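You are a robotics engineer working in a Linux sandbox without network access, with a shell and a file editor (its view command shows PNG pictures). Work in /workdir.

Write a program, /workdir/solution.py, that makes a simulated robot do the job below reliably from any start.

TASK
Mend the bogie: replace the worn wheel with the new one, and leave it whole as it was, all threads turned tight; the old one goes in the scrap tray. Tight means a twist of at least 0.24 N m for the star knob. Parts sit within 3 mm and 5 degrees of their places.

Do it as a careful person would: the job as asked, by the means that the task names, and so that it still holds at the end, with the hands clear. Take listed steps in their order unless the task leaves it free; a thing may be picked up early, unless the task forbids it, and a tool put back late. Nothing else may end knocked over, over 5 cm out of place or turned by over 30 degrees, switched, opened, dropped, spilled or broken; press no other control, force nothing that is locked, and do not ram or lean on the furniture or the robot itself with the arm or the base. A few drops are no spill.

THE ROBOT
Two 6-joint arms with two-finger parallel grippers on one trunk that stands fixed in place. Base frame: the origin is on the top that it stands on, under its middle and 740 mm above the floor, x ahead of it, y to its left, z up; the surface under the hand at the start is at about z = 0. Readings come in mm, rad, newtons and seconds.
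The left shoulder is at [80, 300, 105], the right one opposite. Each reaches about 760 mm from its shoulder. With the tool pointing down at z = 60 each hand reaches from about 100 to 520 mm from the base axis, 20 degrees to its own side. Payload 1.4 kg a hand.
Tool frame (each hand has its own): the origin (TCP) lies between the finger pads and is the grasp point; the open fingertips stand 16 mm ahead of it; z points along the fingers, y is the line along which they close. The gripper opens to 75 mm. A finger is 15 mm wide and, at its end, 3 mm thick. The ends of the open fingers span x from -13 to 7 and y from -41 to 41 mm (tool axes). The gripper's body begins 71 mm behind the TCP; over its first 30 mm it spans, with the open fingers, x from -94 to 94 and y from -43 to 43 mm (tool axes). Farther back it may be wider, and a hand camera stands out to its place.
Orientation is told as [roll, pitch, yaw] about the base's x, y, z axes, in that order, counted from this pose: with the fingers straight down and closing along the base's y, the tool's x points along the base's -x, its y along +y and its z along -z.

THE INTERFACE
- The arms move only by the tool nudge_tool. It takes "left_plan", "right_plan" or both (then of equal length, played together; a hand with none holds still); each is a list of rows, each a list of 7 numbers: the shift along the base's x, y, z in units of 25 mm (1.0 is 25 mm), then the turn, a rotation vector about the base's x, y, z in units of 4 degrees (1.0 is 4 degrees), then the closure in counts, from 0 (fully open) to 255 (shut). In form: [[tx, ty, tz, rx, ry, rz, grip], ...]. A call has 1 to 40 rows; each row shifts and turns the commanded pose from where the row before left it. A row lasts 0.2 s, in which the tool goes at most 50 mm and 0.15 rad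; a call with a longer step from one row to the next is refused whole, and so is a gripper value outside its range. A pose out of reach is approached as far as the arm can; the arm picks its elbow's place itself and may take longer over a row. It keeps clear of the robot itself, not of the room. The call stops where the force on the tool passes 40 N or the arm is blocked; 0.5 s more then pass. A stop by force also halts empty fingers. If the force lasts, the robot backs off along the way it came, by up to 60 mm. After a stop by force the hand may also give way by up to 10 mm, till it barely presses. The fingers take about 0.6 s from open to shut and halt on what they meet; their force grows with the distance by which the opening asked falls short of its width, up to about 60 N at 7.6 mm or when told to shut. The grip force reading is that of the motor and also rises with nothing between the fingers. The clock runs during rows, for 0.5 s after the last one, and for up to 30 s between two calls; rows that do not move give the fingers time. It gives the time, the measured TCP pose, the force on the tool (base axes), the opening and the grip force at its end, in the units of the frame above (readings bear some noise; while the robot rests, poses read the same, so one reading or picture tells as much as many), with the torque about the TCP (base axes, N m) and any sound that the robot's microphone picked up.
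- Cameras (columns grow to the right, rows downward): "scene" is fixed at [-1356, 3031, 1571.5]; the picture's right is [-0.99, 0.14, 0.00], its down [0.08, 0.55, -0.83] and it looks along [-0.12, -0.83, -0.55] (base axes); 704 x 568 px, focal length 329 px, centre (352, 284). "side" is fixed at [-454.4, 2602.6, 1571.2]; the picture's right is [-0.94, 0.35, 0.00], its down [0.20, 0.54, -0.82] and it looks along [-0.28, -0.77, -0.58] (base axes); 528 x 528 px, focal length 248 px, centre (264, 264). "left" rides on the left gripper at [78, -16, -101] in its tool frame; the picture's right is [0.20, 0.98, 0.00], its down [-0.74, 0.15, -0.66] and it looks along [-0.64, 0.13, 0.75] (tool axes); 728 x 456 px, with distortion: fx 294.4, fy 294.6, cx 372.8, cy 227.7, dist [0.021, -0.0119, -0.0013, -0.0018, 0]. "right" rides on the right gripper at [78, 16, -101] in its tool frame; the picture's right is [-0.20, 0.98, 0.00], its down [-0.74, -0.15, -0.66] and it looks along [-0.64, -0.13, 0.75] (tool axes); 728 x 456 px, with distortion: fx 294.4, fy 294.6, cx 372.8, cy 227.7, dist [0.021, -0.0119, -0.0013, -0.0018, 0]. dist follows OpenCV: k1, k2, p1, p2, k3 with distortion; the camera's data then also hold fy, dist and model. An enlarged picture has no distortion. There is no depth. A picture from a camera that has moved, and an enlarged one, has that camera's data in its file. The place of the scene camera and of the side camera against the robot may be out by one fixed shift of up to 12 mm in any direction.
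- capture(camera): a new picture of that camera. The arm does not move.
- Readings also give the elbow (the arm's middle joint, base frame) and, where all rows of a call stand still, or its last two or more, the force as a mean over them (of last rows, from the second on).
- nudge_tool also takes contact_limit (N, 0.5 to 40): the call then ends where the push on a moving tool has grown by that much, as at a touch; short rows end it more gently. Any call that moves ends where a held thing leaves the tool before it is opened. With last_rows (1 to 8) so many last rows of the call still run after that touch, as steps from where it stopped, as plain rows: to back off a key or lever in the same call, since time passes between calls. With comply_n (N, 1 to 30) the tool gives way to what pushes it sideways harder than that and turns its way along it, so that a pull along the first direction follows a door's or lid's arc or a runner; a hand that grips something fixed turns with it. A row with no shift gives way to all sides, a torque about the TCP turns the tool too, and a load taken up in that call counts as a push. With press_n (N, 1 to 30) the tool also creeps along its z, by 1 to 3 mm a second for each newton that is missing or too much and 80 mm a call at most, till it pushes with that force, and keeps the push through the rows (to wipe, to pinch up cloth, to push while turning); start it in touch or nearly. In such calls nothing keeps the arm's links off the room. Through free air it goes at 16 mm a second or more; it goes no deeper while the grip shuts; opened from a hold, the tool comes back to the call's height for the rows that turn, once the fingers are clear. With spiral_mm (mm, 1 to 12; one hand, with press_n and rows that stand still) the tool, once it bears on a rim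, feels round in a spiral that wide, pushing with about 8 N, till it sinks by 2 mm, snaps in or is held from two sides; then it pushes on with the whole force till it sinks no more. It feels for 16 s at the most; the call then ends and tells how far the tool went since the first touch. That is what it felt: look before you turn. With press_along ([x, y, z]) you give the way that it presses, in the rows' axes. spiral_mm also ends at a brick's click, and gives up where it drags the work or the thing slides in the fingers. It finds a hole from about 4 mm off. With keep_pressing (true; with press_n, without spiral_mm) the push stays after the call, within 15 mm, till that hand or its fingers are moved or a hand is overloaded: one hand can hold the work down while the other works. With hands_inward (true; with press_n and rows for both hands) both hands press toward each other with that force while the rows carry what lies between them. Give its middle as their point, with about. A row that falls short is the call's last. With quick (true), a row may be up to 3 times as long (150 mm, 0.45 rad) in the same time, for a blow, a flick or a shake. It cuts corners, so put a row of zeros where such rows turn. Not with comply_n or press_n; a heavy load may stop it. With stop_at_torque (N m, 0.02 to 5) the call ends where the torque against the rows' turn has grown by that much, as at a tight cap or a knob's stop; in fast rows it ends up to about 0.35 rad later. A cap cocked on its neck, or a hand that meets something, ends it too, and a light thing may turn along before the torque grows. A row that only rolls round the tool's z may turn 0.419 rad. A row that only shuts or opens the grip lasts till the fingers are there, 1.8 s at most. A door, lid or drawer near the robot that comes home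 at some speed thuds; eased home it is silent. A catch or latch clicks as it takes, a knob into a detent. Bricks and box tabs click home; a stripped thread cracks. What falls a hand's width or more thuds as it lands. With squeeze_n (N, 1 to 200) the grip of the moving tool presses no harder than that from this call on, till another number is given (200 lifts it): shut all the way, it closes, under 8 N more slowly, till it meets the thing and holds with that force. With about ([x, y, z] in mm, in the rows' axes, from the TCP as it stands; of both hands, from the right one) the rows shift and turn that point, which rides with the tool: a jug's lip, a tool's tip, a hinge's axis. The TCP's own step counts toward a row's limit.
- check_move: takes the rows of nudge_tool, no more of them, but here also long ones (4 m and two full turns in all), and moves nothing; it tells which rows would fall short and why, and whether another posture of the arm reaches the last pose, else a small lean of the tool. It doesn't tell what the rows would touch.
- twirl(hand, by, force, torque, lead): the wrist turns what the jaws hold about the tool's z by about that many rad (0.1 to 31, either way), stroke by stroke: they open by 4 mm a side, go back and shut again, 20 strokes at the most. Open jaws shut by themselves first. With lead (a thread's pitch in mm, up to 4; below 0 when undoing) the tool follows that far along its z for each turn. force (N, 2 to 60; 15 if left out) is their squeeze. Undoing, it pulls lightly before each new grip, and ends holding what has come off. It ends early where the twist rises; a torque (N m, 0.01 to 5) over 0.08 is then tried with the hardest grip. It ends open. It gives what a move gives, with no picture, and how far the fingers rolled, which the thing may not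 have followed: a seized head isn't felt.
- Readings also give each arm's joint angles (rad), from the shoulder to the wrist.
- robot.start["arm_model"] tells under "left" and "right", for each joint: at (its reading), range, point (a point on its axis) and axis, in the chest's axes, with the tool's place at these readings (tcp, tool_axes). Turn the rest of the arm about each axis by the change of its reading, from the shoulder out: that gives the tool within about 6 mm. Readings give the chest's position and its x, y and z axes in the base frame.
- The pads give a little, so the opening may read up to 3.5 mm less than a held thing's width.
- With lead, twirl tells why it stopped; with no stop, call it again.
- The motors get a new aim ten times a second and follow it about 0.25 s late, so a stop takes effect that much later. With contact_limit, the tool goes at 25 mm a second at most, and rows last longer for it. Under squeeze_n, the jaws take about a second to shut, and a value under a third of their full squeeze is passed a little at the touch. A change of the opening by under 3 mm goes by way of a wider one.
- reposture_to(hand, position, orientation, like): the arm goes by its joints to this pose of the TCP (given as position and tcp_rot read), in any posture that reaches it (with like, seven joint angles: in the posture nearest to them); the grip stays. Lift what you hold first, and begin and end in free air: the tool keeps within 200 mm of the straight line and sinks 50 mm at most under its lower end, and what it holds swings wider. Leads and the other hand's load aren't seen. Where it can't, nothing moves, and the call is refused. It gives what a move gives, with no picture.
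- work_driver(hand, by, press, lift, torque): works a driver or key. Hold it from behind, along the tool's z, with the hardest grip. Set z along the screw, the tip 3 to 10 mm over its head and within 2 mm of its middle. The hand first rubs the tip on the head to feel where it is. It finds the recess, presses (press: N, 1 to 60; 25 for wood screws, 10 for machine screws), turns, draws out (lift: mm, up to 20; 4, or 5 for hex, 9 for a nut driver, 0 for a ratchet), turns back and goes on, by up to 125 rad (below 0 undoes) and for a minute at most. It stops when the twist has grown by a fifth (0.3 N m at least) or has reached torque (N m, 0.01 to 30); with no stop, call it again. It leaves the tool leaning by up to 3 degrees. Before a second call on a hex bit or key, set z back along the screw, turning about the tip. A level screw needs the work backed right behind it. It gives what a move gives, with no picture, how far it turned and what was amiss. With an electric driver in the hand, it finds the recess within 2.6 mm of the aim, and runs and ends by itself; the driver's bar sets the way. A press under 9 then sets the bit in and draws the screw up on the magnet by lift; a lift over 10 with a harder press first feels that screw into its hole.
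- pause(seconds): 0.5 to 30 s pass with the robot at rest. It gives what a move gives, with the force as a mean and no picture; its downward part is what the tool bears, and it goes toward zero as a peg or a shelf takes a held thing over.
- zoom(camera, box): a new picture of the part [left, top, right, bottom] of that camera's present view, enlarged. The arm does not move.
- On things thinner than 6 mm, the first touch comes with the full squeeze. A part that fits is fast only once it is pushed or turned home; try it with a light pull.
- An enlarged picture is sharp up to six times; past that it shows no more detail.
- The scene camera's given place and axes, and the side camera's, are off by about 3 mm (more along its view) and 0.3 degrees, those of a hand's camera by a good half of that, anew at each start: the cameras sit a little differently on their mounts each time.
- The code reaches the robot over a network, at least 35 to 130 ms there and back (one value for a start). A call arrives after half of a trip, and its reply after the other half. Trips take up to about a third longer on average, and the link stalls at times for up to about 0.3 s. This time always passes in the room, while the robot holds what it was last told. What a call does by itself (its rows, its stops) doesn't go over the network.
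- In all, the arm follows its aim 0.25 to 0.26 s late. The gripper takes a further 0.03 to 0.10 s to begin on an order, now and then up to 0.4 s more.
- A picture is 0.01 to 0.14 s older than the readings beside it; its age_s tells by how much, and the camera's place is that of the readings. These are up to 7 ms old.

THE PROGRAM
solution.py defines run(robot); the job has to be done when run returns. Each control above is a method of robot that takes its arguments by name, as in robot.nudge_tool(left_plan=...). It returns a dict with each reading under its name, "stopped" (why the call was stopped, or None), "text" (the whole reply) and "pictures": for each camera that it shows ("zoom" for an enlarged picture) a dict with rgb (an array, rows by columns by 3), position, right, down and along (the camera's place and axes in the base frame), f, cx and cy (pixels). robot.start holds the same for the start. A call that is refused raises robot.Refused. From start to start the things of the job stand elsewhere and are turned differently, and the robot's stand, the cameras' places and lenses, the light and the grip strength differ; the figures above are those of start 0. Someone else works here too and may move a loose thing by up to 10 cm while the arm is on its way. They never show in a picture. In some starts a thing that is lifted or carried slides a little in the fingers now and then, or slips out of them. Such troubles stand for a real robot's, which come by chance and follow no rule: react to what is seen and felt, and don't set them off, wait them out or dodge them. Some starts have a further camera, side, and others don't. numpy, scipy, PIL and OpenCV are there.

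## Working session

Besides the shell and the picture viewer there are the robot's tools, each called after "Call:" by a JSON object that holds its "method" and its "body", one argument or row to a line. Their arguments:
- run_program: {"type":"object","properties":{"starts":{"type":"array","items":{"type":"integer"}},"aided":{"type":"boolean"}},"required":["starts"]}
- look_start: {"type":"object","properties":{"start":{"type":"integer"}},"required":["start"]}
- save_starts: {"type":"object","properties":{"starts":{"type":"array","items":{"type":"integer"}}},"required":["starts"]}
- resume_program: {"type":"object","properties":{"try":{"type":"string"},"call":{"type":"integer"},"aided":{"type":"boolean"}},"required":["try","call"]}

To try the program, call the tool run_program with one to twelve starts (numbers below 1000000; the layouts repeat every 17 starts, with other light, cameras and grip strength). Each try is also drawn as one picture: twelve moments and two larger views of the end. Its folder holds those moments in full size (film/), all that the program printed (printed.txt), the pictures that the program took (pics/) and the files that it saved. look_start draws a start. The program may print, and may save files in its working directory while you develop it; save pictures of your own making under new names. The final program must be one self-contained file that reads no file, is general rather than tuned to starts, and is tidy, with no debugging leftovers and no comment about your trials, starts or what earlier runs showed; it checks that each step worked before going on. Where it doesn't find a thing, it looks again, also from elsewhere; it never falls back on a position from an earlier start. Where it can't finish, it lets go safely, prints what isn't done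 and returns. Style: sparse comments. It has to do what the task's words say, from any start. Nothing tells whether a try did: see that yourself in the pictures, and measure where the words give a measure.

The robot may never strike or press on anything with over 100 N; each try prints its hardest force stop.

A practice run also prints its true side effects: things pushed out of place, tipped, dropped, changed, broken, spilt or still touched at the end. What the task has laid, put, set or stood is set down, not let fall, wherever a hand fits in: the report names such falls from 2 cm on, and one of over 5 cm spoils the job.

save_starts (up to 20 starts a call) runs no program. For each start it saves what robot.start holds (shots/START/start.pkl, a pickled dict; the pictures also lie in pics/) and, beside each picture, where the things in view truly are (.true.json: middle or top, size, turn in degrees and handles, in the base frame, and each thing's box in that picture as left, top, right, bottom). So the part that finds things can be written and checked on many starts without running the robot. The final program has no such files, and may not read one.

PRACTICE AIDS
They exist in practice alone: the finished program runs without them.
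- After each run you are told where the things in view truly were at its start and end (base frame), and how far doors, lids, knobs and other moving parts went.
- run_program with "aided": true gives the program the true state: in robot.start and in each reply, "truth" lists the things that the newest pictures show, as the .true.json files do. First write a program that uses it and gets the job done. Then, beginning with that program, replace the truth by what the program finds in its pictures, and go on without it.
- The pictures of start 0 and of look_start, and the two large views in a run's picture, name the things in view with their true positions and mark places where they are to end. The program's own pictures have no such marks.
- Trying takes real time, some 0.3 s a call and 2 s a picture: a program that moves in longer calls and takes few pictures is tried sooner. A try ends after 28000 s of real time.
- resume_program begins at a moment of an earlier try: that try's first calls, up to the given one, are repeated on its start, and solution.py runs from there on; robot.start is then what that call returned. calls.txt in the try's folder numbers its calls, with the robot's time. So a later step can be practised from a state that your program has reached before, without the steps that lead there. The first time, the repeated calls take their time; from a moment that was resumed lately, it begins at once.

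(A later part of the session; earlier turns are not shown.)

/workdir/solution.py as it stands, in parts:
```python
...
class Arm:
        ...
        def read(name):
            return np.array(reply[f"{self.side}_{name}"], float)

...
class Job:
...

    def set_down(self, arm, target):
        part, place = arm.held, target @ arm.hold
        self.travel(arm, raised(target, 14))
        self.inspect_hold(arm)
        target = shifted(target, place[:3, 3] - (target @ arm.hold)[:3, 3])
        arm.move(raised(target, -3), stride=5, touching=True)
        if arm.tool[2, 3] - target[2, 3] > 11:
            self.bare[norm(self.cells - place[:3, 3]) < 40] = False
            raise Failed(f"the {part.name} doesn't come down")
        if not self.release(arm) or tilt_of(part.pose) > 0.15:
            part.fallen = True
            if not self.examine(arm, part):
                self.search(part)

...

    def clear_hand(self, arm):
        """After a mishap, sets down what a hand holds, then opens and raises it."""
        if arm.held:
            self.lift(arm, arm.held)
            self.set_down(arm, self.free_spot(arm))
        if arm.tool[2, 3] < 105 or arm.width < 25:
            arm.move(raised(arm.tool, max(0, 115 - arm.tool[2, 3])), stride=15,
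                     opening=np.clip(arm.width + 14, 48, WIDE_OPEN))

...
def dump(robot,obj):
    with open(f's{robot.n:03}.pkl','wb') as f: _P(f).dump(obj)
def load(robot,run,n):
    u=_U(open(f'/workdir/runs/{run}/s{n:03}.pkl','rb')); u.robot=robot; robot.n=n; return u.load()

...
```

```bash
cd /workdir; cat src/b_vision.py src/c_shapes.py
```

```text
# ---------------------------------------------------------------- pictures

MAT, GREY, BLACK, YELLOW, ORANGE, BROWN, RED = range(7)
# Mean and spread of log(r/g), log(b/g) and log brightness, with the mat as the white balance.
# A colour's further rows are for glare, or for what it mirrors.
COLOURS = [(MAT, (-0.29, -0.21, -0.15), (0.06, 0.06, 0.45)),
           (GREY, (-0.02, -0.09, 0.35), (0.06, 0.08, 0.35)),
           (BLACK, (-0.02, -0.10, -0.95), (0.08, 0.11, 0.42)),
           (BLACK, (0.12, -0.45, -0.90), (0.09, 0.20, 0.36)),
           (YELLOW, (0.20, -1.60, 0.45), (0.07, 0.32, 0.38)),
           (YELLOW, (0.06, -1.00, 0.60), (0.07, 0.25, 0.22)),
           (ORANGE, (0.60, -1.42, 0.50), (0.11, 0.30, 0.40)),
           (ORANGE, (0.34, -1.05, 0.65), (0.07, 0.18, 0.22)),
           (ORANGE, (0.19, -0.66, 0.64), (0.06, 0.14, 0.20)),
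           (BROWN, (0.27, -0.44, -0.20), (0.06, 0.09, 0.40)),
           (RED, (1.25, -0.20, 0.40), (0.33, 0.12, 0.40))]


class View:
    """A picture without distortion, with its camera's pose and each pixel's colour classes."""

    def __init__(self, picture):
        self.f, self.centre = picture["f"], np.array([picture["cx"], picture["cy"]]) - 0.5
        axes = np.array([picture["right"], picture["down"], picture["along"]]).T
        self.camera = pose(picture["position"], Rotation.from_matrix(axes).as_matrix())
        rgb = np.ascontiguousarray(picture["rgb"], np.float32)
        if "dist" in picture:
            K = np.array([[self.f, 0, self.centre[0]], [0, self.f, self.centre[1]], [0, 0, 1]])
            lens = K.copy()
            lens[1, 1] = picture["fy"]
            maps = cv2.initUndistortRectifyMap(lens, np.array(picture["dist"], float), None, K,
                                               rgb.shape[1::-1], cv2.CV_32FC1)
            rgb = cv2.remap(rgb, *maps, cv2.INTER_LINEAR, borderMode=cv2.BORDER_REPLICATE)
        self.size, self.hand, self.anchored = np.array(rgb.shape[1::-1]), None, False
        self.rgb = cv2.GaussianBlur(rgb, (0, 0), 0.7)
        log = np.log(cv2.GaussianBlur(rgb, (0, 0), 1.0) + 10)
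        tone = np.dstack([log[..., 0] - log[..., 1], log[..., 2] - log[..., 1], log.max(2)])
        green = (tone[..., 0] + tone[..., 1] < -0.25) & (tone[..., 0] < -0.06) & (tone[..., 2] > 4.2)
        mat = np.median(tone[green], axis=0) if green.sum() > 3000 else np.float32([-0.2, -0.21, 4.8])
        tone += np.float32([-0.3, -0.22, 0]) - mat
        odds = np.zeros((*rgb.shape[:2], RED + 1), np.float32)
        for colour, mean, spread in COLOURS:
            off = (tone - np.float32(mean)) / np.float32(spread)
            odds[..., colour] += (1 + np.einsum("ijk,ijk->ij", off, off) / 8) ** -5.5 / np.prod(spread)
        self.classes = odds / (odds.sum(2, keepdims=True) + 1e-20)

    def project(self, points):
        c = apply(inv(self.camera), points)
        return c[..., :2] / np.maximum(c[..., 2:], 1e-3) * self.f + self.centre

    def rays(self, pixels):
        xy = (np.asarray(pixels, float) - self.centre) / self.f
        return unit(np.concatenate([xy, np.ones_like(xy[..., :1])], -1) @ self.camera[:3, :3].T)

    def at_height(self, pixels, z):
        rays, eye = self.rays(pixels), self.camera[:3, 3]
        return eye + rays * (z - eye[2]) / np.minimum(rays[..., 2:], -1e-3)

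    def shows(self, pixels, margin=0):
        return np.all((pixels >= margin) & (pixels <= self.size - 1 - margin), axis=-1)

    def chance(self, pixels, colour):
        uv = np.clip(np.rint(pixels), 0, self.size - 1).astype(int)
        return self.classes[uv[..., 1], uv[..., 0], colour]

    def sample(self, pixels):
        return cv2.remap(self.rgb, pixels.astype(np.float32), None, cv2.INTER_LINEAR,
                         borderMode=cv2.BORDER_REPLICATE)


# ---------------------------------------------------------------- shapes

class Solid:
    """A convex piece. Each row of edges is a point, its tangent and the radius of the rounding."""

    def __init__(self, colour, corners, edges, slack=0.3):
        self.colour, self.edges, self.slack = colour, np.vstack(edges), slack
        self.corners = np.array(corners, float)
        self.planes = np.unique(ConvexHull(self.corners).equations.round(4), axis=0)

    def hit(self, eye, rays, shrink=0.0):
        """How far each ray goes before it enters, and whether it does so through an end face."""
        speed = rays @ self.planes[:, :3].T + 1e-12
        reach = -(self.planes[:, :3] @ eye + self.planes[:, 3] + shrink) / speed
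        entries = np.where(speed < 0, reach, -np.inf)
        enter, leave = entries.max(1), np.where(speed > 0, reach, np.inf).min(1)
        end_face = np.abs(self.planes[entries.argmax(1), 2]) > 0.95
        return np.where((enter < leave) & (enter > 0), enter, np.inf), end_face


def line(a, b, radius=0.0, step=2.0):
    a, b = np.array(a, float), np.array(b, float)
    n = max(1, int(norm(b - a) / step))
    points = a + (np.arange(n)[:, None] + 0.5) / n * (b - a)
    return np.vstack([np.c_[points, np.tile(np.r_[unit(b - a), r], (n, 1))] for r in {radius, -radius}])


def loop(points):
    tangents = unit(np.roll(points, -1, 0) - np.roll(points, 1, 0))
    return np.c_[points, tangents, np.zeros(len(points))]


def circle(radius, z, n, x=0.0, y=0.0):
    a = np.arange(n) * 2 * np.pi / n
    return np.c_[x + radius * np.cos(a), y + radius * np.sin(a), np.full(n, float(z))]


def box(colour, xs, ys, zs, radius=0.0):
    low, high = np.array([xs, ys, zs], float).T
    picks = np.array(list(np.ndindex(2, 2, 2)), bool)
    inner = np.where(picks, high - radius, low + radius)
    edges = [line(inner[i], inner[i | bit], radius) for i in range(8) for bit in (1, 2, 4) if not i & bit]
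    return Solid(colour, np.where(picks, high, low), edges, 0.3 + 0.45 * radius)


def disc(colour, radius, z0, z1, x=0.0, y=0.0):
    n = int(16 + 2.5 * radius)
    edges = [loop(circle(radius, z1, n, x, y))]
    if abs(z1 - z0) > 0.7:
        edges += [loop(circle(radius, z0, n, x, y)), line((x, y, z0), (x, y, z1), radius, 1.5)]
    return Solid(colour, np.vstack([circle(radius, z, 24, x, y) for z in (z0, z1)]), edges)


class Body:
    """Solids that move together."""

    def __init__(self, solids, place):
        self.solids, self.pose, self.spread = solids, place, None

    @property
    def xy(self):
        return self.pose[:2, 3]

    def corners(self):
        return apply(self.pose, np.vstack([s.corners for s in self.solids]))


# ---------------------------------------------------------------- matching shapes to pictures

def cast(bodies, eye, rays, shrunk=False):
    """For each ray: distance, colour, end face or not, and index of the first body met."""
    n = len(rays)
    depth, colour, face, owner = np.full(n, np.inf), np.full(n, MAT), np.zeros(n, bool), np.full(n, -1)
    for index, body in enumerate(bodies):
        origin, local = apply(inv(body.pose), eye), rays @ body.pose[:3, :3]
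        for solid in body.solids:
            d, end_face = solid.hit(origin, local, solid.slack if shrunk else 0.0)
            near = d < depth
            depth[near], colour[near], face[near], owner[near] = d[near], solid.colour, end_face[near], index
    return depth, colour, face, owner


def outline(view, body, others):
    """The body's visible edge points, their outward normals, the colours either side, and which lie on its silhouette."""
    eye, bodies = view.camera[:3, 3], [body] + list(others)
    edges = np.vstack([s.edges for s in body.solids])
    slack = np.concatenate([np.full(len(s.edges), s.slack) for s in body.solids])
    own = np.concatenate([np.full(len(s.edges), s.colour) for s in body.solids])
    points = apply(body.pose, edges[:, :3])
    across = unit(np.cross(edges[:, 3:6] @ body.pose[:3, :3].T, points - eye))
    points = points + across * edges[:, 6:]
    keep = view.shows(view.project(points), 4)
    keep[keep] = cast(bodies, eye, unit(points[keep] - eye), True)[0] > norm(points[keep] - eye) - 0.3
    points, across, own = points[keep], across[keep], own[keep]
    step = across * (slack[keep, None] + 0.4)
    a, b = (cast(bodies, eye, unit(points + s * step - eye)) for s in (-1, 1))
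    distance = norm(points - eye)
    keep = (a[1] != b[1]) | ((a[2] != b[2]) & (edges[keep, 6] == 0) & (a[3] == b[3]))
    keep &= ((a[3] == 0) & (a[1] == own)) | ((b[3] == 0) & (b[1] == own))
    keep &= ~((a[2] | b[2]) & (a[3] == b[3]) & (np.abs(unit(points - eye) @ body.pose[:3, 2]) < 0.25))
    for side in (a, b):
        keep &= ((side[3] == 0) & (side[1] == own)) | (side[0] > distance - 3)
    flip = (a[3] != 0)[:, None]
    colours = np.where(flip, np.c_[b[1], a[1]], np.c_[a[1], b[1]])
    return points[keep], np.where(flip, -across, across)[keep], colours[keep], (a[3] != b[3])[keep]


def match(view, points, across, colours, outer, reach):
    """Seeks each edge within reach pixels along its normal: pixels found, normals and weights."""
    pixels = view.project(points)
    along = unit(view.project(points + 0.1 * np.cross(across, unit(points - view.camera[:3, 3]))) - pixels)
    normals = along[:, ::-1] * (1, -1)
    normals *= np.sign(((view.project(points + 0.1 * across) - pixels) * normals).sum(1))[:, None]
    step, side = max(0.5, reach / 20), 6
    half = int(round(reach / step))
    offsets = np.arange(-half - side, half + side + 1) * step
    track = pixels[:, None] + offsets[:, None] * normals[:, None]
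    rgb = sum(view.sample(track + s * along[:, None]) for s in (-1.5, 0, 1.5)) / 3
    slope = np.gradient(rgb, axis=1) / min(step, 1.0)
    strength = norm(slope)
    before, after = view.chance(track, colours[:, :1]), view.chance(track, colours[:, 1:])
    after[outer] = 0.6 * after[outer] + 0.4 * (1 - before[outer])
    inner = np.arange(side, side + 2 * half + 1)
    agree = (np.mean([before[:, inner - k] for k in range(2, side + 1)], 0)
             * np.mean([after[:, inner + k] for k in range(2, side + 1)], 0))
    score = np.sqrt(strength[:, inner]) * agree * np.exp(-0.5 * (offsets[inner] / reach) ** 2)
    rows = np.arange(len(points))
    best = score.argmax(1)
    weights = np.clip(agree[rows, best] * 3, 0, 1) * (agree[rows, best] > 0.08)
    weights *= (colours[:, 0] != colours[:, 1]) | (reach < 4)
    best = best + side
    best += np.array([strength[rows, best + k] for k in range(-2, 3)]).argmax(0) - 2
    left, mid, right = (strength[rows, best + k] for k in (-1, 0, 1))
    fine = np.clip(0.5 * (right - left) / np.maximum(2 * mid - left - right, 1e-3), -1, 1)
    weights *= np.clip((mid - 3) / 10, 0, 1)
    return pixels + (offsets[best] + fine * step)[:, None] * normals, normals, weights


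def track(view, body, others, spread, reaches=(16, 8, 4, 2.5)):
    """Moves the body onto its edges in the picture and gives the share of its silhouette that fits.

    spread is the covariance of its pose along and about its own axes, in mm and rad."""
    prior, share, body.spread = body.pose, 0.0, spread
    stiffness = np.linalg.inv(spread)
    for reach in reaches:
        points, across, colours, outer = outline(view, body, others)
        if len(points) < 12:
            return 0.0
        found, normals, weights = match(view, points, across, colours, outer, reach)
        local = apply(inv(body.pose), points)
        for scale in np.geomspace(reach, max(0.5, reach / 6), 6):
            pixels = view.project(apply(body.pose, local))
            miss = ((found - pixels) * normals).sum(1)
            slope = np.array([((view.project(apply(body.pose, local + 0.01 * e)) - pixels) * normals).sum(1)
                              for e in np.eye(3)]).T / 0.01
            J = np.c_[slope, np.cross(local, slope)]
            w = weights / (1 + (miss / scale) ** 2) ** 2 / (1 + 1.5 * scale) ** 2
            off = between(np.eye(4), inv(prior) @ body.pose)
            body.spread = np.linalg.inv(J.T @ (J * w[:, None]) + stiffness)
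            move = body.spread @ (J.T @ (w * miss) - stiffness @ off)
            body.pose = body.pose @ pose(move[:3], rot(move[3:]))
        share = np.sum(outer & (np.abs(miss) < max(1.2, reach / 3)) & (weights > 0.1)) / max(outer.sum(), 1)
        body.debug = (local, found, normals, weights, miss)
    return share


# ---------------------------------------------------------------- the things of the job
# Each has its origin under its middle. The bogie's x runs through the studs, its y toward the back wall.

STUD_X, STUD_TOP = 48.0, 76.5
WHEEL_SEAT, GUARD_SEAT, KNOB_SEAT = 25.0, 52.0, 62.0


def frame_shape():
    solids = [box(GREY, (-95.7, 95.7), (-22, 50), (0, 18), 1.5), box(GREY, (-96, 96), (44, 50), (10, 45.8), 1.5),
              box(YELLOW, (-60, 60), (-22.2, -21), (2.5, 15))]
    for s in (-1, 1):
        solids += [box(BLACK, sorted((s * 83.5, s * 125.2)), (4.6, 25.9), (18, 26.4), 1.5),
                   box(BLACK, sorted((s * 115, s * 125.2)), (4.6, 25.9), (0, 20), 1.5),
                   disc(GREY, 8.8, 26.8, 27.4, s * 104.4, 15.2),
                   disc(GREY, 6, 18, GUARD_SEAT, s * STUD_X), disc(GREY, 3.8, 50, STUD_TOP, s * STUD_X)]
    return solids


def wheel_shape(colour):
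    return [disc(colour, 26, 2.3, 23.7), disc(GREY, 16.7, 0, 26), disc(BLACK, 14.2, 25.4, 26.05),
            disc(GREY, 9.5, 25.5, 26.1)]


def guard_shape():
    return [box(YELLOW, (-70, 70), (-13, 13), (0, 10)), box(YELLOW, (-15.9, 15.9), (-6.9, 6.9), (6, 26), 1.5),
            disc(MAT, 4.6, 9.5, 10.05, -STUD_X), disc(MAT, 4.6, 9.5, 10.05, STUD_X)]


def knob_shape():
    radius = 15.58 - 1.25 * np.cos(np.arange(72) * np.pi / 6)
    low, high = circle(radius, 5.6, 72), circle(radius, 17, 72)
    return [Solid(BLACK, np.vstack([low, high]), [loop(low), loop(high)], 1.0), disc(YELLOW, 8, 0, 5.6)]


def tray_shape():
    whole, walls = (-65, 65), ((-65, -61.5), (61.5, 65))
    return ([box(RED, whole, whole, (0, 4), 1.5)] + [box(RED, wall, (-62, 62), (0, 35), 1.5) for wall in walls]
            + [box(RED, (-62, 62), wall, (0, 35), 1.5) for wall in walls])


def robot_shape():
    """The trunk's post, and the feet of both arms on their plates."""
    solids = [disc(GREY, 55, 0, 250)]
    for y in (300, -300):
        solids += [disc(BLACK, 50, 0, 150, 60, y), box(BLACK, (30, 135), (y - 105, y + 105), (0, 2))]
    return solids


def hand_shape(width):
    """The fingers at this opening, and the gripper's body, in the tool frame."""
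    sections = [(15.7, 5.8, -6.1, 2.8), (-12.0, 6.35, -27.7, 7.4), (-50.0, 6.8, -60.0, 22.8), (-75.0, 8.0, -90.0, 36.0)]
    solids = [Solid(BLACK, box(BLACK, (-94, 12), (-70, 70), (-150, -58)).corners, [np.zeros((0, 7))])]
    for s in (-1, 1):
        rings = [np.array([(front, 0, z), (front, s * thick, z), (back, s * 2.8, z), (back, 0, z)])
                 + (0, s * width / 2, 0) for z, front, back, thick in sections]
        for a, b, sides in zip(rings, rings[1:], ((0, 1, 3), (0, 1), ())):
            edges = [np.zeros((0, 7))] + [line(a[i], b[i], 0, 1.0) for i in sides]
            if a is rings[0]:
                edges += [line(a[i], a[i - 1], 0, 0.5) for i in (0, 1)]
            solids.append(Solid(BLACK, np.vstack([a, b]), edges))
    return solids


def likeness(view, body, others):
    """The share of the body that is in sight, and how well it and its surroundings have the right colours."""
    corners = view.project(body.corners())
    low, high = corners.min(0), corners.max(0)
    if np.any(high - low > 5 * view.size):
        return 0.0, 0.0, 0.0
    ticks = np.linspace(-0.1, 1.1, 36)
    pixels = low + (high - low) * np.dstack(np.meshgrid(ticks, ticks)).reshape(-1, 2)
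    eye, rays = view.camera[:3, 3], view.rays(pixels)
    whole = cast([body], eye, rays)[3] == 0
    _, colour, _, owner = cast([body] + list(others), eye, rays)
    chance = view.chance(pixels, colour)
    own, around = view.shows(pixels) & (owner == 0), view.shows(pixels) & (owner != 0)
    if not own.any():
        return 0.0, 0.0, 0.0
    return own.sum() / whole.sum(), chance[own].mean(), chance[around].mean() if around.any() else 1.0


def patches(view, colour, hidden_by=()):
    """The pixels of each patch of a colour that no known body accounts for, largest first."""
    mask = (view.classes[..., colour] > 0.5).astype(np.uint8)
    for body in hidden_by:
        for solid in body.solids:
            corners = apply(body.pose, solid.corners)
            if solid.colour == colour and apply(inv(view.camera), corners)[:, 2].min() > 1:
                hull = cv2.convexHull(np.clip(view.project(corners), -2e4, 2e4).astype(np.int32))
                cv2.fillConvexPoly(mask, hull, 0)
                cv2.polylines(mask, [hull], True, 0, 5)
    mask = cv2.morphologyEx(mask, cv2.MORPH_OPEN, np.ones((3, 3), np.uint8))
    count, labels, stats, _ = cv2.connectedComponentsWithStats(mask)
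    order = sorted(range(1, count), key=lambda i: -stats[i, cv2.CC_STAT_AREA])
    return [np.argwhere(labels == i)[:, ::-1] for i in order[:14] if stats[i, cv2.CC_STAT_AREA] > 40]


def footprints(view, colour, height, lengths, hidden_by):
    """Middle and direction of each patch that, taken to lie at this height, has a length in the given range."""
    for pixels in patches(view, colour, hidden_by):
        points = view.at_height(pixels, height)[:, :2].astype(np.float32)
        middle, sides, angle = cv2.minAreaRect(points)
        if lengths[0] < max(sides) < lengths[1] and norm(middle - view.camera[:2, 3]) < 850:
            yield np.array(middle), np.radians(angle) + (np.pi / 2 if sides[1] > sides[0] else 0)


def best_fit(view, guesses, others, spread, reaches, possible=lambda place: True):
    """The guess that fits the picture best once it is tracked, and its score."""
    best, best_score = None, 0.0
    for body in guesses:
        if likeness(view, body, others)[2] < 0.25:
            continue
        share = track(view, body, others, spread, reaches)
        seen, colours, mat = likeness(view, body, others)
        score = share * colours * min(1.0, seen / 0.8) * min(1.0, mat / 0.5)
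        if score > best_score and possible(body.pose):
            best, best_score = body, score
    return best, best_score


def placed(solids, T):
    """The same solids, moved."""
    return [Solid(s.colour, apply(T, s.corners),
                  [np.c_[apply(T, s.edges[:, :3]), s.edges[:, 3:6] @ T[:3, :3].T, s.edges[:, 6]]], s.slack)
            for s in solids]


def bogie_shape(worn_side):
    solids = frame_shape() + placed(guard_shape(), flat(0, 0, GUARD_SEAT))
    for s in (-1, 1):
        solids += placed(wheel_shape(BROWN if s == worn_side else ORANGE)[:2], flat(s * STUD_X, 0, WHEEL_SEAT))
        solids += placed(knob_shape(), flat(s * STUD_X, 0, KNOB_SEAT))
    return solids


def worn_side(views, place):
    return max((-1, 1), key=lambda side: sum(likeness(view, Body(bogie_shape(side), place), [view.hand])[1]
                                             for view in views))


def find_bogie(view):
    """The whole bogie in a picture, and its score."""
    shape, spread = bogie_shape(0), doubt(40, 40, 30, 0.07, 0.07, 0.3)
    guesses = [Body(shape, flat(*middle, 0, yaw + flip))
               for middle, yaw in footprints(view, YELLOW, 62, (60, 230), [view.hand]) for flip in (0, np.pi)]
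    body, _ = best_fit(view, guesses, [view.hand], spread, (30, 20, 12, 6))
    guesses = [Body(bogie_shape(worn_side([view], body.pose)), body.pose)] if body else []
    return best_fit(view, guesses, [view.hand], spread, (12, 6, 4, 2.5))


def joined(bodies, origin):
    return Body([s for body in bodies for s in placed(body.solids, inv(origin) @ body.pose)], origin)


@lru_cache
def hand_points(width):
    """Points all over the fingers, the gripper's body and the camera."""
    points = [(x, y, z) for x, z in [(x, -71) for x in range(-94, 12, 15)] + [(40, -90), (70, -90), (96, -84), (112, -102)]
              for y in range(-42, 43, 14)]
    for z in (*np.arange(15.7, -25, -4), -37, -50, -64):
        back, thick = np.interp(z, (-64, -12, 15.7), (-94, -31, -6.5)), np.interp(z, (-50, -12, 15.7), (24, 8, 2.8))
        points += [(x, s * (width / 2 + t), z)
                   for x in np.linspace(back, 6.5, 2 + int(-back / 12)) for s in (-1, 1) for t in (0, thick)]
    return np.array(points)


def clearance(points, bodies):
    """How near the points come to the bodies."""
    gaps = [np.inf]
    for body in bodies:
        local = apply(inv(body.pose), points)
        gaps += [(local @ s.planes[:, :3].T + s.planes[:, 3]).max(1).min() for s in body.solids]
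    return min(gaps)
```

```bash
cd /workdir; cat dev/mk.sh dev/harness.py dev/full.py dev/drop.py dev/ed.py dev/common.py dev/sh.py dev/lg.py; cat dev/t35.py
```

```text
#!/bin/bash
cd /workdir; if [ -z "$1" ]; then cat src/*.py > solution.py; else cat src/*.py dev/harness.py "$@" > solution.py; fi; python3 -m py_compile solution.py && rm -rf __pycache__

# ---- dev harness
import pickle, time, os, sys
np.set_printoptions(precision=2,suppress=True,linewidth=190)
DEG=np.array([1,1,1,57.3,57.3,57.3])
STD=('stops so far','clock','left_','right_','chest','left joints','right joints')
class Rec:
    def __init__(s,robot): s._r=robot; s.start=robot.start; s.Refused=robot.Refused; s.log=[]; s.n=0; s.verbose=False
    def __getattr__(s,name):
        if name.startswith('__'): raise AttributeError(name)
        def f(**kw):
            t0=time.time(); r=getattr(s._r,name)(**kw); s.n+=1; r['real']=time.time()-t0
            r2=dict(r); r2['pictures']={k:{**v,'rgb':cv2.imencode('.png',v['rgb'])[1]} for k,v in r['pictures'].items()}
            s.log.append((s.n,name,kw,r2)); s.last=r
            ex=[l for l in r['text'].split('\n') if l and not l.startswith(STD)]
            if name not in('capture','zoom','check_move') and (ex or r['stopped']) and 'every row is' not in r['text'] and 'torque grew' not in r['text']: print(f'  [{s.n}]',' | '.join(ex).replace('; the commanded pose is now the measured one','').replace('hand out of reach, approached as far as the arm can','')[:200])
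            return r
        return f
    def save(s): pickle.dump(s.log,open('log.pkl','wb'))
def brief(a): return f'tool {a.tool[:3,3]} tilt {np.degrees(unrot(a.tool[:3,:3]@FINGERS_DOWN))} F {a.force} w {a.width} lag {((a.aim-a.q)*1000).round()}'
def truth(robot,*names):
    return [(t['name'],t['centre'],t['yaw'],t['tilt']) for t in robot.last.get('truth',[]) if 'centre' in t and any(n in t['name'] for n in names)]
def overlay(v,bodies,name):
    im=v.rgb.clip(0,255).astype('u1')
    for b in bodies:
        if not hasattr(b,'debug'): continue
        local,found,normals,w,miss=b.debug[:5]
        for p,m,ww in zip(found-normals*miss[:,None],miss,w):
            q=tuple(int(x) for x in np.clip(p*16,-1e6,1e6))
            cv2.circle(im,q,12,(0,0,255) if ww<.1 else (0,255,255) if abs(m)<1.2 else (255,0,255),-1,cv2.LINE_AA,4)
    cv2.imwrite(name,im[::-1,::-1,::-1])

class _P(pickle.Pickler):
    def persistent_id(s,o):
        if isinstance(o,Rec): return 'robot'
        if (isinstance(o,type) or callable(o) and hasattr(o,'__code__')) and globals().get(getattr(o,'__name__',''))is o and o.__module__==__name__: return o.__name__
class _U(pickle.Unpickler):
    def persistent_load(s,n): return s.robot if n=='robot' else globals()[n]
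def dump(robot,obj):
    with open(f's{robot.n:03}.pkl','wb') as f: _P(f).dump(obj)
def load(robot,run,n):
    u=_U(open(f'/workdir/runs/{run}/s{n:03}.pkl','rb')); u.robot=robot; robot.n=n; return u.load()

RESUME=None
_track=track; _best=best_fit; R=None; CUR={}
def track(view,body,others,spread,reaches=(16,8,4,2.5)):
    sh=_track(view,body,others,spread,reaches); body.share=sh
    if CUR.get('n')!=R.n: CUR.update(n=R.n,b=[])
    CUR['b'].append(body); overlay(view,CUR['b'],f'o{R.n:03}.jpg'); return sh
def note(*a):
    with open('trace.txt','a') as f: print(R.n,*a,file=f)
def best_fit(*a):
    b,sc=_best(*a); CUR['score']=(round(float(sc),2),round(float(getattr(b,'share',0)),2),len(a[1])); return b,sc
def pz(T): return f'{T[:3,3].round(1)} yaw {np.degrees(yaw_of(T)):.1f} tilt {np.degrees(tilt_of(T)):.1f}' if T is not None else None
def wrapm(cls,name,after):
    f=getattr(cls,name)
    def g(s,*a,**k):
        pre=(R.n,a[0].tool if a and isinstance(a[0],Arm) else None); r=f(s,*a,**k); after(s,r,pre,*a,**k); return r
    setattr(cls,name,g)
def near(p): return [t[1:] for t in truth(R,p.name.split()[-1]) if p.pose is None or norm(t[1][:2]-p.xy)<45]
wrapm(Job,'look',lambda s,r,pre,arm,box=None: note('look',arm.side[0],r.anchored,round(getattr(CUR['b'][-1],'share',0),2),(between(pre[1],arm.tool)*DEG).round(1)))
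wrapm(Job,'confirm',lambda s,r,pre,arm,p,*a: note('  confirm',p.name,r,CUR['score'],pz(p.pose),near(p)))
wrapm(Job,'find',lambda s,r,pre,v,p,*a: note('  find',p.name,r,CUR['score'],pz(p.pose),near(p),round(time.process_time())))
wrapm(Job,'turn',lambda s,r,pre,k,*a,**kw: note('turn',r,R.last['clock'],'over',round(k.over_seat(),2),'spin',round(s.spin(k),2),(between(s.on_knob(k,s.spin(k)),s.arm.tool)*DEG).round(1),s.arm.force,s.arm.torque[2],s.arm.width,near(k)))
wrapm(Arm,'settle',lambda s,r,pre,T,*a,**k: R.n>pre[0] and note('  settle',r,R.n-pre[0],(between(T,s.tool)*DEG).round(1)))
def _fl(s,r,pre,path,opening=None,touching=False,**k):
    if path and not touching:
        with open('lag.txt','a') as f: _print(R.n,s.side[0],'miss',((s.q-path[-1])*1000).round(),'aim',((s.aim-s.q)*1000).round(),between(s.truly(path[-1])[0],s.tool)[:3].round(1),k,file=f)
wrapm(Arm,'follow',_fl)
wrapm(Job,'reach_down',lambda s,r,pre,*a,**k: R.n>pre[0]+2 and note('  reach_down',R.n-pre[0]))
wrapm(Job,'line_up',lambda s,r,pre,p,rim,tol: note('  line_up',R.n-pre[0],(between(rim,p.pose)*DEG).round(1)))
wrapm(Job,'ease_over',lambda s,r,pre,p,rim,tol: note('  eased',R.n-pre[0],(between(rim,p.pose)*DEG).round(1),s.arm.force))
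def run(robot):
    global R
    R=robot=Rec(robot); t0=time.time(); job=None
    try:
        if RESUME: job,first=load(robot,*RESUME)
        else:
            job=Job(robot); job.find_bogie(); note('flaws',job.arm.flaws*np.r_[[1000]*12,1,1,1]); job.search(job.new,job.tray); first=0
        for i,(step,part,words) in enumerate(job.steps()):
            if i<first: continue
            CUR['step']=i; dump(robot,(job,i)); note('STEP',words); job.attempt(step,part)
        print('done')
    except Failed as e: print('FAILED',e,robot.n)
    finally:
        robot.save(); print('real',round(time.time()-t0),'cpu',round(time.process_time()))
    job.leave()
_print=print
def print(*a,**k):
    _print(*a,**k)
    if 'file' not in k: note('PRINT',*a)

# drop things on purpose during carries, to practise the recovery
_rng=np.random.default_rng(int(os.getcwd().split('start')[-1])); _DROPS=set(_rng.choice(11,4,replace=False)); _cnt=[0]
_travel=Job.travel
def _tr(s,arm,target):
    if arm.held and norm(between(arm.tool,target)[:2])>40:
        _cnt[0]+=1
        if _cnt[0]-1 in _DROPS:
            path=arm.route(s.way(arm,target)); k=int(_rng.uniform(0.1,0.95)*len(path))
            orig=arm.robot
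            class X:
                def nudge_tool(_,**kw):
                    key=arm.side+'_plan'; rows=[list(r) for r in kw[key]]
                    if len(rows)<40: rows[-1][6]=rows[-2][6]=round(255*(1-(arm.width+8)/75))
                    return orig.nudge_tool(**{**kw,key:rows})
            tilt=0
            path=path[:k+1]
            if tilt:
                q=arm.posture(arm.leaned(raised(arm.truly(path[-1])[0],10+30*tilt*(arm.held is s.guard)),tilt))
                if q is not None: path+=[path[-1]+(q-path[-1])*u for u in np.linspace(0.1,1,10)]
            if len(path)>4: arm.follow(path[:-3]); path=path[-3:]
            arm.robot=X(); arm.follow(path+[path[-1]]*(len(path)<2)); arm.robot=orig
            arm.follow([arm.q],opening=0,touching=True)
            print('DROPPED',arm.held.name,R.n,arm.held.pose[:3,3].round(),round(tilt,2))
            dump(R,(s,CUR['step']))
            s.check_hold(arm)
    return _travel(s,arm,target)
Job.travel=_tr
def sub(f,a,b):
    f='/workdir/'+f; s=open(f).read(); assert s.count(a)==1,(f,a,s.count(a)); open(f,'w').write(s.replace(a,b))
A,V,S,D,J='src/a_base.py','src/b_vision.py','src/c_shapes.py','src/d_arm.py','src/e_job.py'
def meth(f,name,new):
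    import re
    f='/workdir/'+f; s=open(f).read(); m=list(re.finditer(r'^( *)def '+name+r'\(',s,re.M)); assert len(m)==1,(name,len(m)); m=m[0]
    e=re.compile(r'\n+ {0,%d}\S'%len(m.group(1))).search(s,m.end()); end=e.start() if e else len(s)-1
    if not new: open(f,'w').write(s[:m.start()].rstrip('\n')+s[end:]); return
    open(f,'w').write(s[:m.start()]+new.strip('\n')+s[end:])
import sys,pickle,glob,time,json,os; sys.path.insert(0,'/workdir/dev')
for _f in sorted(glob.glob('/workdir/src/*.py')): exec(compile(open(_f).read(),_f,'exec'))
from show import pics
from montage import montage
np.set_printoptions(precision=2,suppress=True,linewidth=170)
def draw(v,bodies,s=1.0):
    im=cv2.resize(v.rgb.clip(0,255).astype('u1'),None,fx=s,fy=s,interpolation=cv2.INTER_CUBIC)
    for b in bodies:
        if not hasattr(b,'debug'): continue
        local,found,normals,w,miss=b.debug[:5]
        for p,m,ww in zip(v.project(apply(b.pose,local)),miss,w):
            q=tuple(int(x) for x in np.clip(((p+.5)*s-.5)*16,-1e6,1e6))
            cv2.circle(im,q,14,(0,0,255) if ww<.1 else (0,255,255) if abs(m)<1.2 else (255,0,255),-1,cv2.LINE_AA,4)
    return im[::-1,::-1].copy()
def toolp(r,h): return pose(r[h+'_position'],Rotation.from_euler('xyz',r[h+'_tcp_rot']).as_matrix()@FINGERS_DOWN)
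DEG=np.array([1,1,1,57.3,57.3,57.3])
class FakeRobot:
    def __init__(s,start=0): s.start=pickle.load(open(f'/workdir/shots/{start}/start.pkl','rb'))
def log(run): return pickle.load(open(f'/workdir/runs/{run}/log.pkl','rb'))
def pic_of(e):
    p=dict(list(e[3]['pictures'].values())[0]); p['rgb']=cv2.imdecode(p['rgb'],1); return p
class _U(pickle.Unpickler):
    def persistent_load(s,n): return None if n=='robot' else globals()[n]
def state(run,n): return _U(open(f'/workdir/runs/{run}/s{n:03}.pkl','rb')).load()[0]
def view_at(arm,e):
    arm.note(e[3]) if arm.side+'_position' in e[3] else None
    v=View(pic_of(e)); v.camera=arm.tool@arm.mount; return v
def pz(T): return f'{T[:3,3].round(2)} rot {np.degrees(unrot(T[:3,:3])).round(2)}'
from common import *
L={e[0]:e for e in log(sys.argv[1]) if e[3]['pictures']}
idx=[int(i) for i in sys.argv[4:]]
montage([pic_of(L[i])['rgb'][::-1,::-1].copy() for i in idx],'pics/a.png',int(sys.argv[2]),int(sys.argv[3]),[str(i) for i in idx])
from common import *
run=sys.argv[1]; a,b=int(sys.argv[2]),int(sys.argv[3]); rows=len(sys.argv)>4
for n,name,kw,r in log(run):
    if a<=n<=b:
        h='right' if 'right_plan' in kw else 'left'
        pl=kw.get(h+'_plan')
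        if h+'_position' not in r: print(n,name); continue
        print(n,name,len(pl) if pl else '',{k:v for k,v in kw.items() if 'plan' not in k},r['clock'],r[h+'_position'],np.array(r[h+'_joint angles'])[[0,1,3,4,5,6]].round(3).tolist(),r[h+'_ft_force'],r[h+'_ft_torque'][2],r[h+'_width'],r['stopped'] or '')
        if rows and pl: print(np.array(pl)*[25,25,25,4,4,4,1])
from common import *
Arm.clears_robot=lambda s,*a: True
def tl(T,arm): return f'{T[:3,3].round(1)} spin {np.degrees(wrap(yaw_of(T)-arm.bearing(T[:3,3]))):.0f} z {T[:3,2].round(2)}'
def test(job,part,P,lean=0,n=3):
    arm=job.arm; arm.held=None; part.pose=P; part.missed=[]; q=arm.q
    for k in range(n):
        t=time.time(); print(' ',part.name,pz(part.pose),'tilt',round(np.degrees(tilt_of(part.pose))))
        try: g=job.grasp(arm,part,lean)
        except Failed as e: print('    ',e); break
        arm.held,arm.hold=part,inv(g)@part.pose; arm.q=arm.posture(raised(g,14),0.3); part.pose=arm.tool@arm.hold; arm.width=part.across(g)
        sl=tilt_of(FINGERS_DOWN@arm.hold[:3,:3])
        print('     grasp',tl(g,arm),'width',part.across(arm.tool),'slant',round(sl,2),round(time.time()-t,1))
        if abs(sl-lean)<.25 and part.across(arm.tool)==part.width: break
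        try: T=job.free_spot(arm)
        except Failed as e: print('    ',e); break
        P=T@arm.hold; print('     put',tl(T,arm),'tilt',round(np.degrees(tilt_of(P))),round(time.time()-t,1)); tilt=tilt_of(P)
        new=0 if tilt<1.0 else np.pi/2 if tilt<1.7 or part.round else 1.94
        part.pose=part.resting(P[:3,3],rot(unit(np.cross(UP,P[:3,2]))*(new-tilt))@P[:3,:3]); arm.held=None; arm.q=q
    arm.held=None; arm.q=q
def up(job):
    job.trunk.solids=robot_shape()
    for p in job.parts:
        g={'wheel':[(16,0,52)],'guard':[(21,0,32),(21,1,14),(7,1,26),(13,2,26)],'knob':[(12,0,34),(7,0,34)],'tray':[(0,0,0)]}[p.name.split()[-1]]
        P,f=p.pose,p.fallen; p.__init__(p.name,knob_shape() if 'knob' in p.name else p.solids,p.seat,g,'wheel' in p.name); p.pose,p.fallen=P,f
    return job
if __name__=='__main__':
    job=up(state('031_start58',89)); g=job.guard
    test(job,g,g.resting(np.array([210,133.]),rot(UP*np.radians(-36.8))@rot((-1.92,0,0))))
    test(job,g,flat(190,30,0,-1.6)); test(job,g,flat(190,30,0,1.6))
    job=up(state('031_start53',188)); g=job.guard; test(job,g,g.resting(np.array([376,162.]),rot(UP*np.radians(146))@rot((3.1,0,0))),n=4)
    job=up(state('031_start54',238)); k=job.knobs[1]; test(job,k,k.pose); test(job,k,k.resting(np.array([220,150.]),rot((3.12,0,0))),n=4)
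    job=up(state('031_start54',157)); w=job.new; test(job,w,w.resting(np.array([160,120.]),rot((1.57,0,0))))
    job=up(state('030_start36',[int(f[-7:-4]) for f in sorted(glob.glob('runs/030_start36/s*.pkl'))][3])); test(job,job.worn,job.worn.pose,0.6)
```

```bash
cd /workdir; cat runs/032_start55/printed.txt | cut -c1-220; awk '$1>=135' runs/032_start55/trace.txt | grep -v ' look ' | cut -c1-220 | head -70
```

```text
  [147] stopped in row 9 (left hand): the held thing left the tool
Trying again: the guard isn't in the fingers.
Trying again: the fingers don't get round the guard.
Trying again: the guard has turned in the fingers.
Trying again: the fingers don't get round the guard.
Trying again: the guard has turned in the fingers.
DROPPED guard 307 [176. -16.  65.] 0
FAILED the guard isn't in the fingers 307
real 899 cpu 82
137   confirm new wheel True (0.88, 0.97, 1) [309.  100.8  24.9] yaw -37.2 tilt 0.2 [([309.0, 102.0, 38.0], 25.0, 0)]
137 STEP fit the guard
140   confirm guard True (0.93, 0.99, 1) [197.8   3.6   1.5] yaw 179.1 tilt 0.3 [([201.0, 3.0, 13.0], 180.0, 0)]
145   confirm guard True (0.93, 0.99, 1) [197.1   2.4  14.5] yaw 179.6 tilt 0.6 [([200.0, 3.0, 26.0], 180.0, 0)]
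147 PRINT   [147] stopped in row 9 (left hand): the held thing left the tool
147 PRINT Trying again: the guard isn't in the fingers.
149   find guard True (0.89, 0.99, 14) [204.    3.6   1. ] yaw -179.0 tilt 0.7 [([207.0, 3.0, 13.0], -178.0, 0)] 44
152   find guard True (0.81, 0.98, 14) [202.7   7.1  25.8] yaw 0.4 tilt 171.8 [([207.0, 3.0, 13.0], -178.0, 0)] 47
155   confirm guard True (0.9, 0.99, 1) [204.2   3.7  11.8] yaw 1.3 tilt 174.4 [([207.0, 3.0, 13.0], -178.0, 0)]
161   settle False 4 [-3.4  3.7  4.7  0.8  0.6 -0.1]
164   settle True 2 [ 0.2  0.  -3.5  0.1  0.   0.1]
169   settle False 4 [0.  0.4 4.6 0.1 0.3 0.3]
174   settle False 4 [-1.9  2.1 -5.4  0.7  0.5 -0. ]
177   settle True 1 [ 0.5 -2.  -1.8 -0.6 -0.7 -0.2]
178 PRINT Trying again: the fingers don't get round the guard.
180   find guard True (0.9, 1.0, 4) [199.2   2.5  25.1] yaw 1.2 tilt 175.2 [([207.0, 3.0, 13.0], -178.0, 0)] 49
183   confirm guard True (0.6, 0.75, 1) [199.4   5.4  14.1] yaw 1.3 tilt 175.4 [([207.0, 3.0, 13.0], -178.0, 0)]
189   settle False 4 [-3.2  6.   1.8  1.3  0.5  0. ]
193   settle True 3 [ 0.9 -1.7 -3.4 -0.5 -0.1  0.1]
194   reach_down 10
197   confirm guard False (0.07, 0.13, 1) [198.9   6.8  34.9] yaw 1.3 tilt 175.5 [([205.0, 17.0, 34.0], -178.0, 1)]
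200   confirm guard True (0.75, 0.9, 1) [204.8   9.   13. ] yaw 1.7 tilt 175.6 [([206.0, 9.0, 13.0], -178.0, 0)]
200 PRINT Trying again: the guard has turned in the fingers.
202   find guard True (0.8, 1.0, 14) [210.9  10.8  24.8] yaw -178.4 tilt 177.3 [([206.0, 9.0, 13.0], -178.0, 0)] 53
205   find guard True (0.8, 0.98, 14) [203.1  13.4  26.1] yaw 0.6 tilt 170.4 [([206.0, 9.0, 13.0], -178.0, 0)] 56
208   confirm guard True (0.76, 0.85, 1) [203.7   9.8  13.5] yaw 1.6 tilt 172.2 [([206.0, 9.0, 13.0], -178.0, 0)]
214   settle False 4 [-3.7  4.5  3.6  0.9  1.1  0.1]
219   settle False 4 [ 1.  -0.5 -2.9  0.2 -0.3 -0. ]
224   settle False 4 [-0.8  1.2  3.7  0.1  0.2  0.1]
229   settle False 4 [ 0.9  0.3 -4.1  0.1  0.2  0.2]
234   settle False 4 [-2.1  0.4  3.7  0.   0.2 -0.1]
239   settle False 4 [ 0.2 -0.5 -3.9 -0.2 -0.2 -0.1]
240 PRINT Trying again: the fingers don't get round the guard.
242   find guard True (0.85, 0.99, 3) [199.7   8.8  25.6] yaw 1.8 tilt 173.2 [([206.0, 9.0, 13.0], -178.0, 0)] 58
245   confirm guard True (0.73, 0.89, 1) [206.9  11.1  13.8] yaw 1.7 tilt 175.2 [([206.0, 9.0, 13.0], -178.0, 0)]
249   settle True 1 [ 0.9 -1.4 -1.6 -0.3 -0.1 -0.1]
250   reach_down 4
253   confirm guard False (0.05, 0.1, 1) [207.2  11.7  35.4] yaw 1.7 tilt 175.4 [([206.0, 20.0, 35.0], -177.0, 1)]
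256   confirm guard True (0.74, 0.88, 1) [204.9  12.6  12. ] yaw 2.6 tilt 174.3 [([206.0, 13.0, 13.0], -177.0, 0)]
256 PRINT Trying again: the guard has turned in the fingers.
258   find guard True (0.82, 1.0, 14) [210.2  14.2  24.7] yaw 2.5 tilt 178.3 [([206.0, 13.0, 13.0], -177.0, 0)] 62
261   find guard True (0.78, 0.95, 14) [202.9  16.8  25.9] yaw -178.6 tilt 170.7 [([206.0, 13.0, 13.0], -177.0, 0)] 65
264   confirm guard True (0.69, 0.86, 1) [203.2  15.   17.5] yaw -177.6 tilt 171.8 [([206.0, 13.0, 13.0], -177.0, 0)]
270   settle False 4 [-0.4  5.8  1.5  1.4 -0.2  0.1]
274   settle True 3 [-0.4 -1.2 -3.5 -0.1  0.6  0. ]
275   reach_down 10
278   confirm guard True (0.65, 0.98, 1) [204.2  18.2  32. ] yaw -177.8 tilt 173.2 [([206.0, 19.0, 33.0], -177.0, 6)]
281   confirm guard True (0.76, 0.99, 1) [184.7 -40.2  25.8] yaw -159.3 tilt 140.5 [([188.0, -38.0, 25.0], -159.0, 39)]
284   confirm guard True (0.4, 0.49, 1) [186.3 -43.9  19.7] yaw -157.9 tilt 136.7 [([196.0, -52.0, 13.0], -158.0, 0)]
287   find guard True (0.84, 0.99, 14) [188.9 -49.   24.7] yaw 21.2 tilt 179.1 [([196.0, -52.0, 13.0], -158.0, 0)] 76
290   confirm guard True (0.76, 0.95, 1) [190.7 -50.   13. ] yaw 21.2 tilt 177.8 [([196.0, -52.0, 13.0], -158.0, 0)]
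296   settle False 4 [-0.2  3.1  3.1  0.7  0.   0.1]
298   settle True 1 [-0.6  0.  -2.9 -0.2  0.3 -0.1]
300   settle True 1 [-0.2 -1.3  3.4 -0.4  0.1  0. ]
300   reach_down 9
303   confirm guard True (0.69, 0.96, 1) [188.5 -43.9  33.4] yaw 21.4 tilt 178.5 [([193.0, -44.0, 34.0], -158.0, 0)]
307 PRINT DROPPED guard 307 [176. -16.  65.] 0
307 PRINT FAILED the guard isn't in the fingers 307
307 PRINT real 899 cpu 82
```

```bash
cd /workdir; cp -r src /tmp/src_032; cp solution.py /tmp/sol_032.py
cat > dev/replay.py <<'EOF'
# replay a logged run through its own build and snapshot the job before every find/grasp/free_spot
import sys,os,pickle,cv2,numpy as np
sol,run=sys.argv[1:3]
d=f'/tmp/replay/{run}'; os.makedirs(d,exist_ok=True); os.chdir(d)
G={'__name__':'__main__x'}; exec(compile(open(sol).read(),sol,'exec'),G)
L=pickle.load(open(f'/workdir/runs/{run}/log.pkl','rb'))
class Refused(Exception): pass
class Fake:
    Refused=Refused
    def __init__(s): s.i=0; s.start=pickle.load(open(f'/workdir/shots/{run.split("start")[1]}/start.pkl','rb'))
    def __getattr__(s,name):
        def f(**kw):
            if s.i>=len(L): sys.exit()
            n,nm,k,r=L[s.i]; s.i+=1
            assert nm==name,(n,nm,name)
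            r=dict(r); r['pictures']={a:{**v,'rgb':cv2.imdecode(v['rgb'],1)} for a,v in r['pictures'].items()}; return r
        return f
G['overlay']=lambda *a: None
def snap(name):
    f=getattr(G['Job'],name)
    def g(s,*a,**k):
        R=G['R']; args=[('view',x.camera,x.hand) if isinstance(x,G['View']) else x for x in a]
        part=[x.name for x in a if isinstance(x,G['Part'])]
        with open(f'{name}_{R.n:03}_{"".join(part).replace(" ","")}.pkl','wb') as o: G['_P'](o).dump((s,args,R.last.get('truth')))
        return f(s,*a,**k)
    setattr(G['Job'],name,g)
for n in ('find','grasp','free_spot','set_down','clear_hand','examine','approach'): snap(n)
G['run'](Fake())
EOF
ls shots | tr '\n' ' '
```

```text
0 1 10 11 12 13 14 15 19 2 21 29 3 31 4 5 6 7 8 9 
```

Call:
{"method": "save_starts", "body": {
  "starts": [55,56,57,59,60,61,62,63,64,65,66,70]
}}

```text
shots/55: start.pkl, pics/000_scene.true.json, pics/000_right.true.json, pics/000_left.true.json, pics/000_side.true.json
shots/56: start.pkl, pics/000_scene.true.json, pics/000_right.true.json, pics/000_left.true.json, pics/000_side.true.json
shots/57: start.pkl, pics/000_scene.true.json, pics/000_right.true.json, pics/000_left.true.json, pics/000_side.true.json
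shots/59: start.pkl, pics/000_scene.true.json, pics/000_right.true.json, pics/000_left.true.json, pics/000_side.true.json
shots/60: start.pkl, pics/000_scene.true.json, pics/000_right.true.json, pics/000_left.true.json, pics/000_side.true.json
shots/61: start.pkl, pics/000_scene.true.json, pics/000_right.true.json, pics/000_left.true.json, pics/000_side.true.json
shots/62: start.pkl, pics/000_scene.true.json, pics/000_right.true.json, pics/000_left.true.json, pics/000_side.true.json
shots/63: start.pkl, pics/000_scene.true.json, pics/000_right.true.json, pics/000_left.true.json, pics/000_side.true.json
shots/64: start.pkl, pics/000_scene.true.json, pics/000_right.true.json, pics/000_left.true.json, pics/000_side.true.json
shots/65: start.pkl, pics/000_scene.true.json, pics/000_right.true.json, pics/000_left.true.json, pics/000_side.true.json
shots/66: start.pkl, pics/000_scene.true.json, pics/000_right.true.json, pics/000_left.true.json, pics/000_side.true.json
shots/70: start.pkl, pics/000_scene.true.json, pics/000_right.true.json, pics/000_left.true.json, pics/000_side.true.json
```

```bash
cd /workdir; export OMP_NUM_THREADS=1; (ls runs | grep ^032 | xargs -P2 -I{} sh -c 'python3 dev/replay.py /tmp/sol_032.py {} > /tmp/replay_{}.txt 2>&1' &) ; for r in 56 59 60 61 62; do echo == $r; cut -c1-200 runs/032_start$r/printed.txt; done; python3 dev/sh.py 032_start55 2 600 149 152 155 197
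```

```text
== 56
DROPPED right knob 52 [217.  92.  75.] 0
Trying again: the right knob isn't in the fingers.
DROPPED guard 107 [237.  85.  91.] 0
Trying again: the guard isn't in the fingers.
Trying again: the left hand can't get to where the guard is or has to go.
Trying again: the left hand can't get to where the guard is or has to go.
Trying again: the left hand can't get to where the guard is or has to go.
Trying again: the left hand can't get to where the guard is or has to go.
FAILED the left hand can't get to where the guard is or has to go 116
real 568 cpu 72
== 59
DROPPED new wheel 146 [243.  42.  42.] 0
Trying again: the new wheel isn't in the fingers.
DROPPED new wheel 162 [232.  33.  42.] 0
Trying again: the new wheel isn't in the fingers.
DROPPED new wheel 178 [207.   9.  45.] 0
Trying again: the new wheel isn't in the fingers.
DROPPED guard 226 [357. 137.  90.] 0
Trying again: the guard isn't in the fingers.
Trying again: the fingers don't get round the guard.
Trying again: the left hand can't get to where the guard is or has to go.
Trying again: the left hand can't get to where the guard is or has to go.
Trying again: the left hand can't get to where the guard is or has to go.
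FAILED the left hand can't get to where the guard is or has to go 253
real 871 cpu 101
== 60
DROPPED right knob 50 [183. 121.  42.] 0
Trying again: the right knob isn't in the fingers.
DROPPED right knob 102 [170. 131.  65.] 0
Trying again: the right knob isn't in the fingers.
DROPPED left knob 135 [181. 131.  43.] 0
Trying again: the left knob isn't in the fingers.
DROPPED guard 152 [232.  24.  12.] 0
  [180] stopped in row 6 (left hand): the held thing left the tool
Trying again: the new wheel isn't in the fingers.
Trying again: the fingers don't get round the right knob.
Trying again: the fingers don't get round the right knob.
Trying again: the left hand can't get to where the right knob is or has to go.
Trying again: a place is out of the arm's reach.
Trying again: a place is out of the arm's reach.
FAILED a place is out of the arm's reach 603
real 2313 cpu 570
== 61
DROPPED worn wheel 110 [261. 279.  67.] 0
Trying again: the worn wheel isn't in the fingers.
Trying again: the left hand can't get to where the worn wheel is or has to go.
Trying again: the left hand can't get to where the worn wheel is or has to go.
Trying again: the left hand can't get to where the worn wheel is or has to go.
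Trying again: the left hand can't get to where the worn wheel is or has to go.
FAILED the left hand can't get to where the worn wheel is or has to go 126
real 535 cpu 45
== 62
DROPPED worn wheel 108 [331. 469.  57.] 0
Trying again: the worn wheel isn't in the fingers.
DROPPED new wheel 154 [304. 196.  92.] 0
Trying again: the new wheel isn't in the fingers.
DROPPED left knob 231 [299. 326.  94.] 0
Trying again: the left knob isn't in the fingers.
DROPPED left knob 282 [318. 293.  89.] 0
Trying again: the left knob isn't in the fingers.
FAILED the right knob isn't to be found 421
real 1477 cpu 272
```

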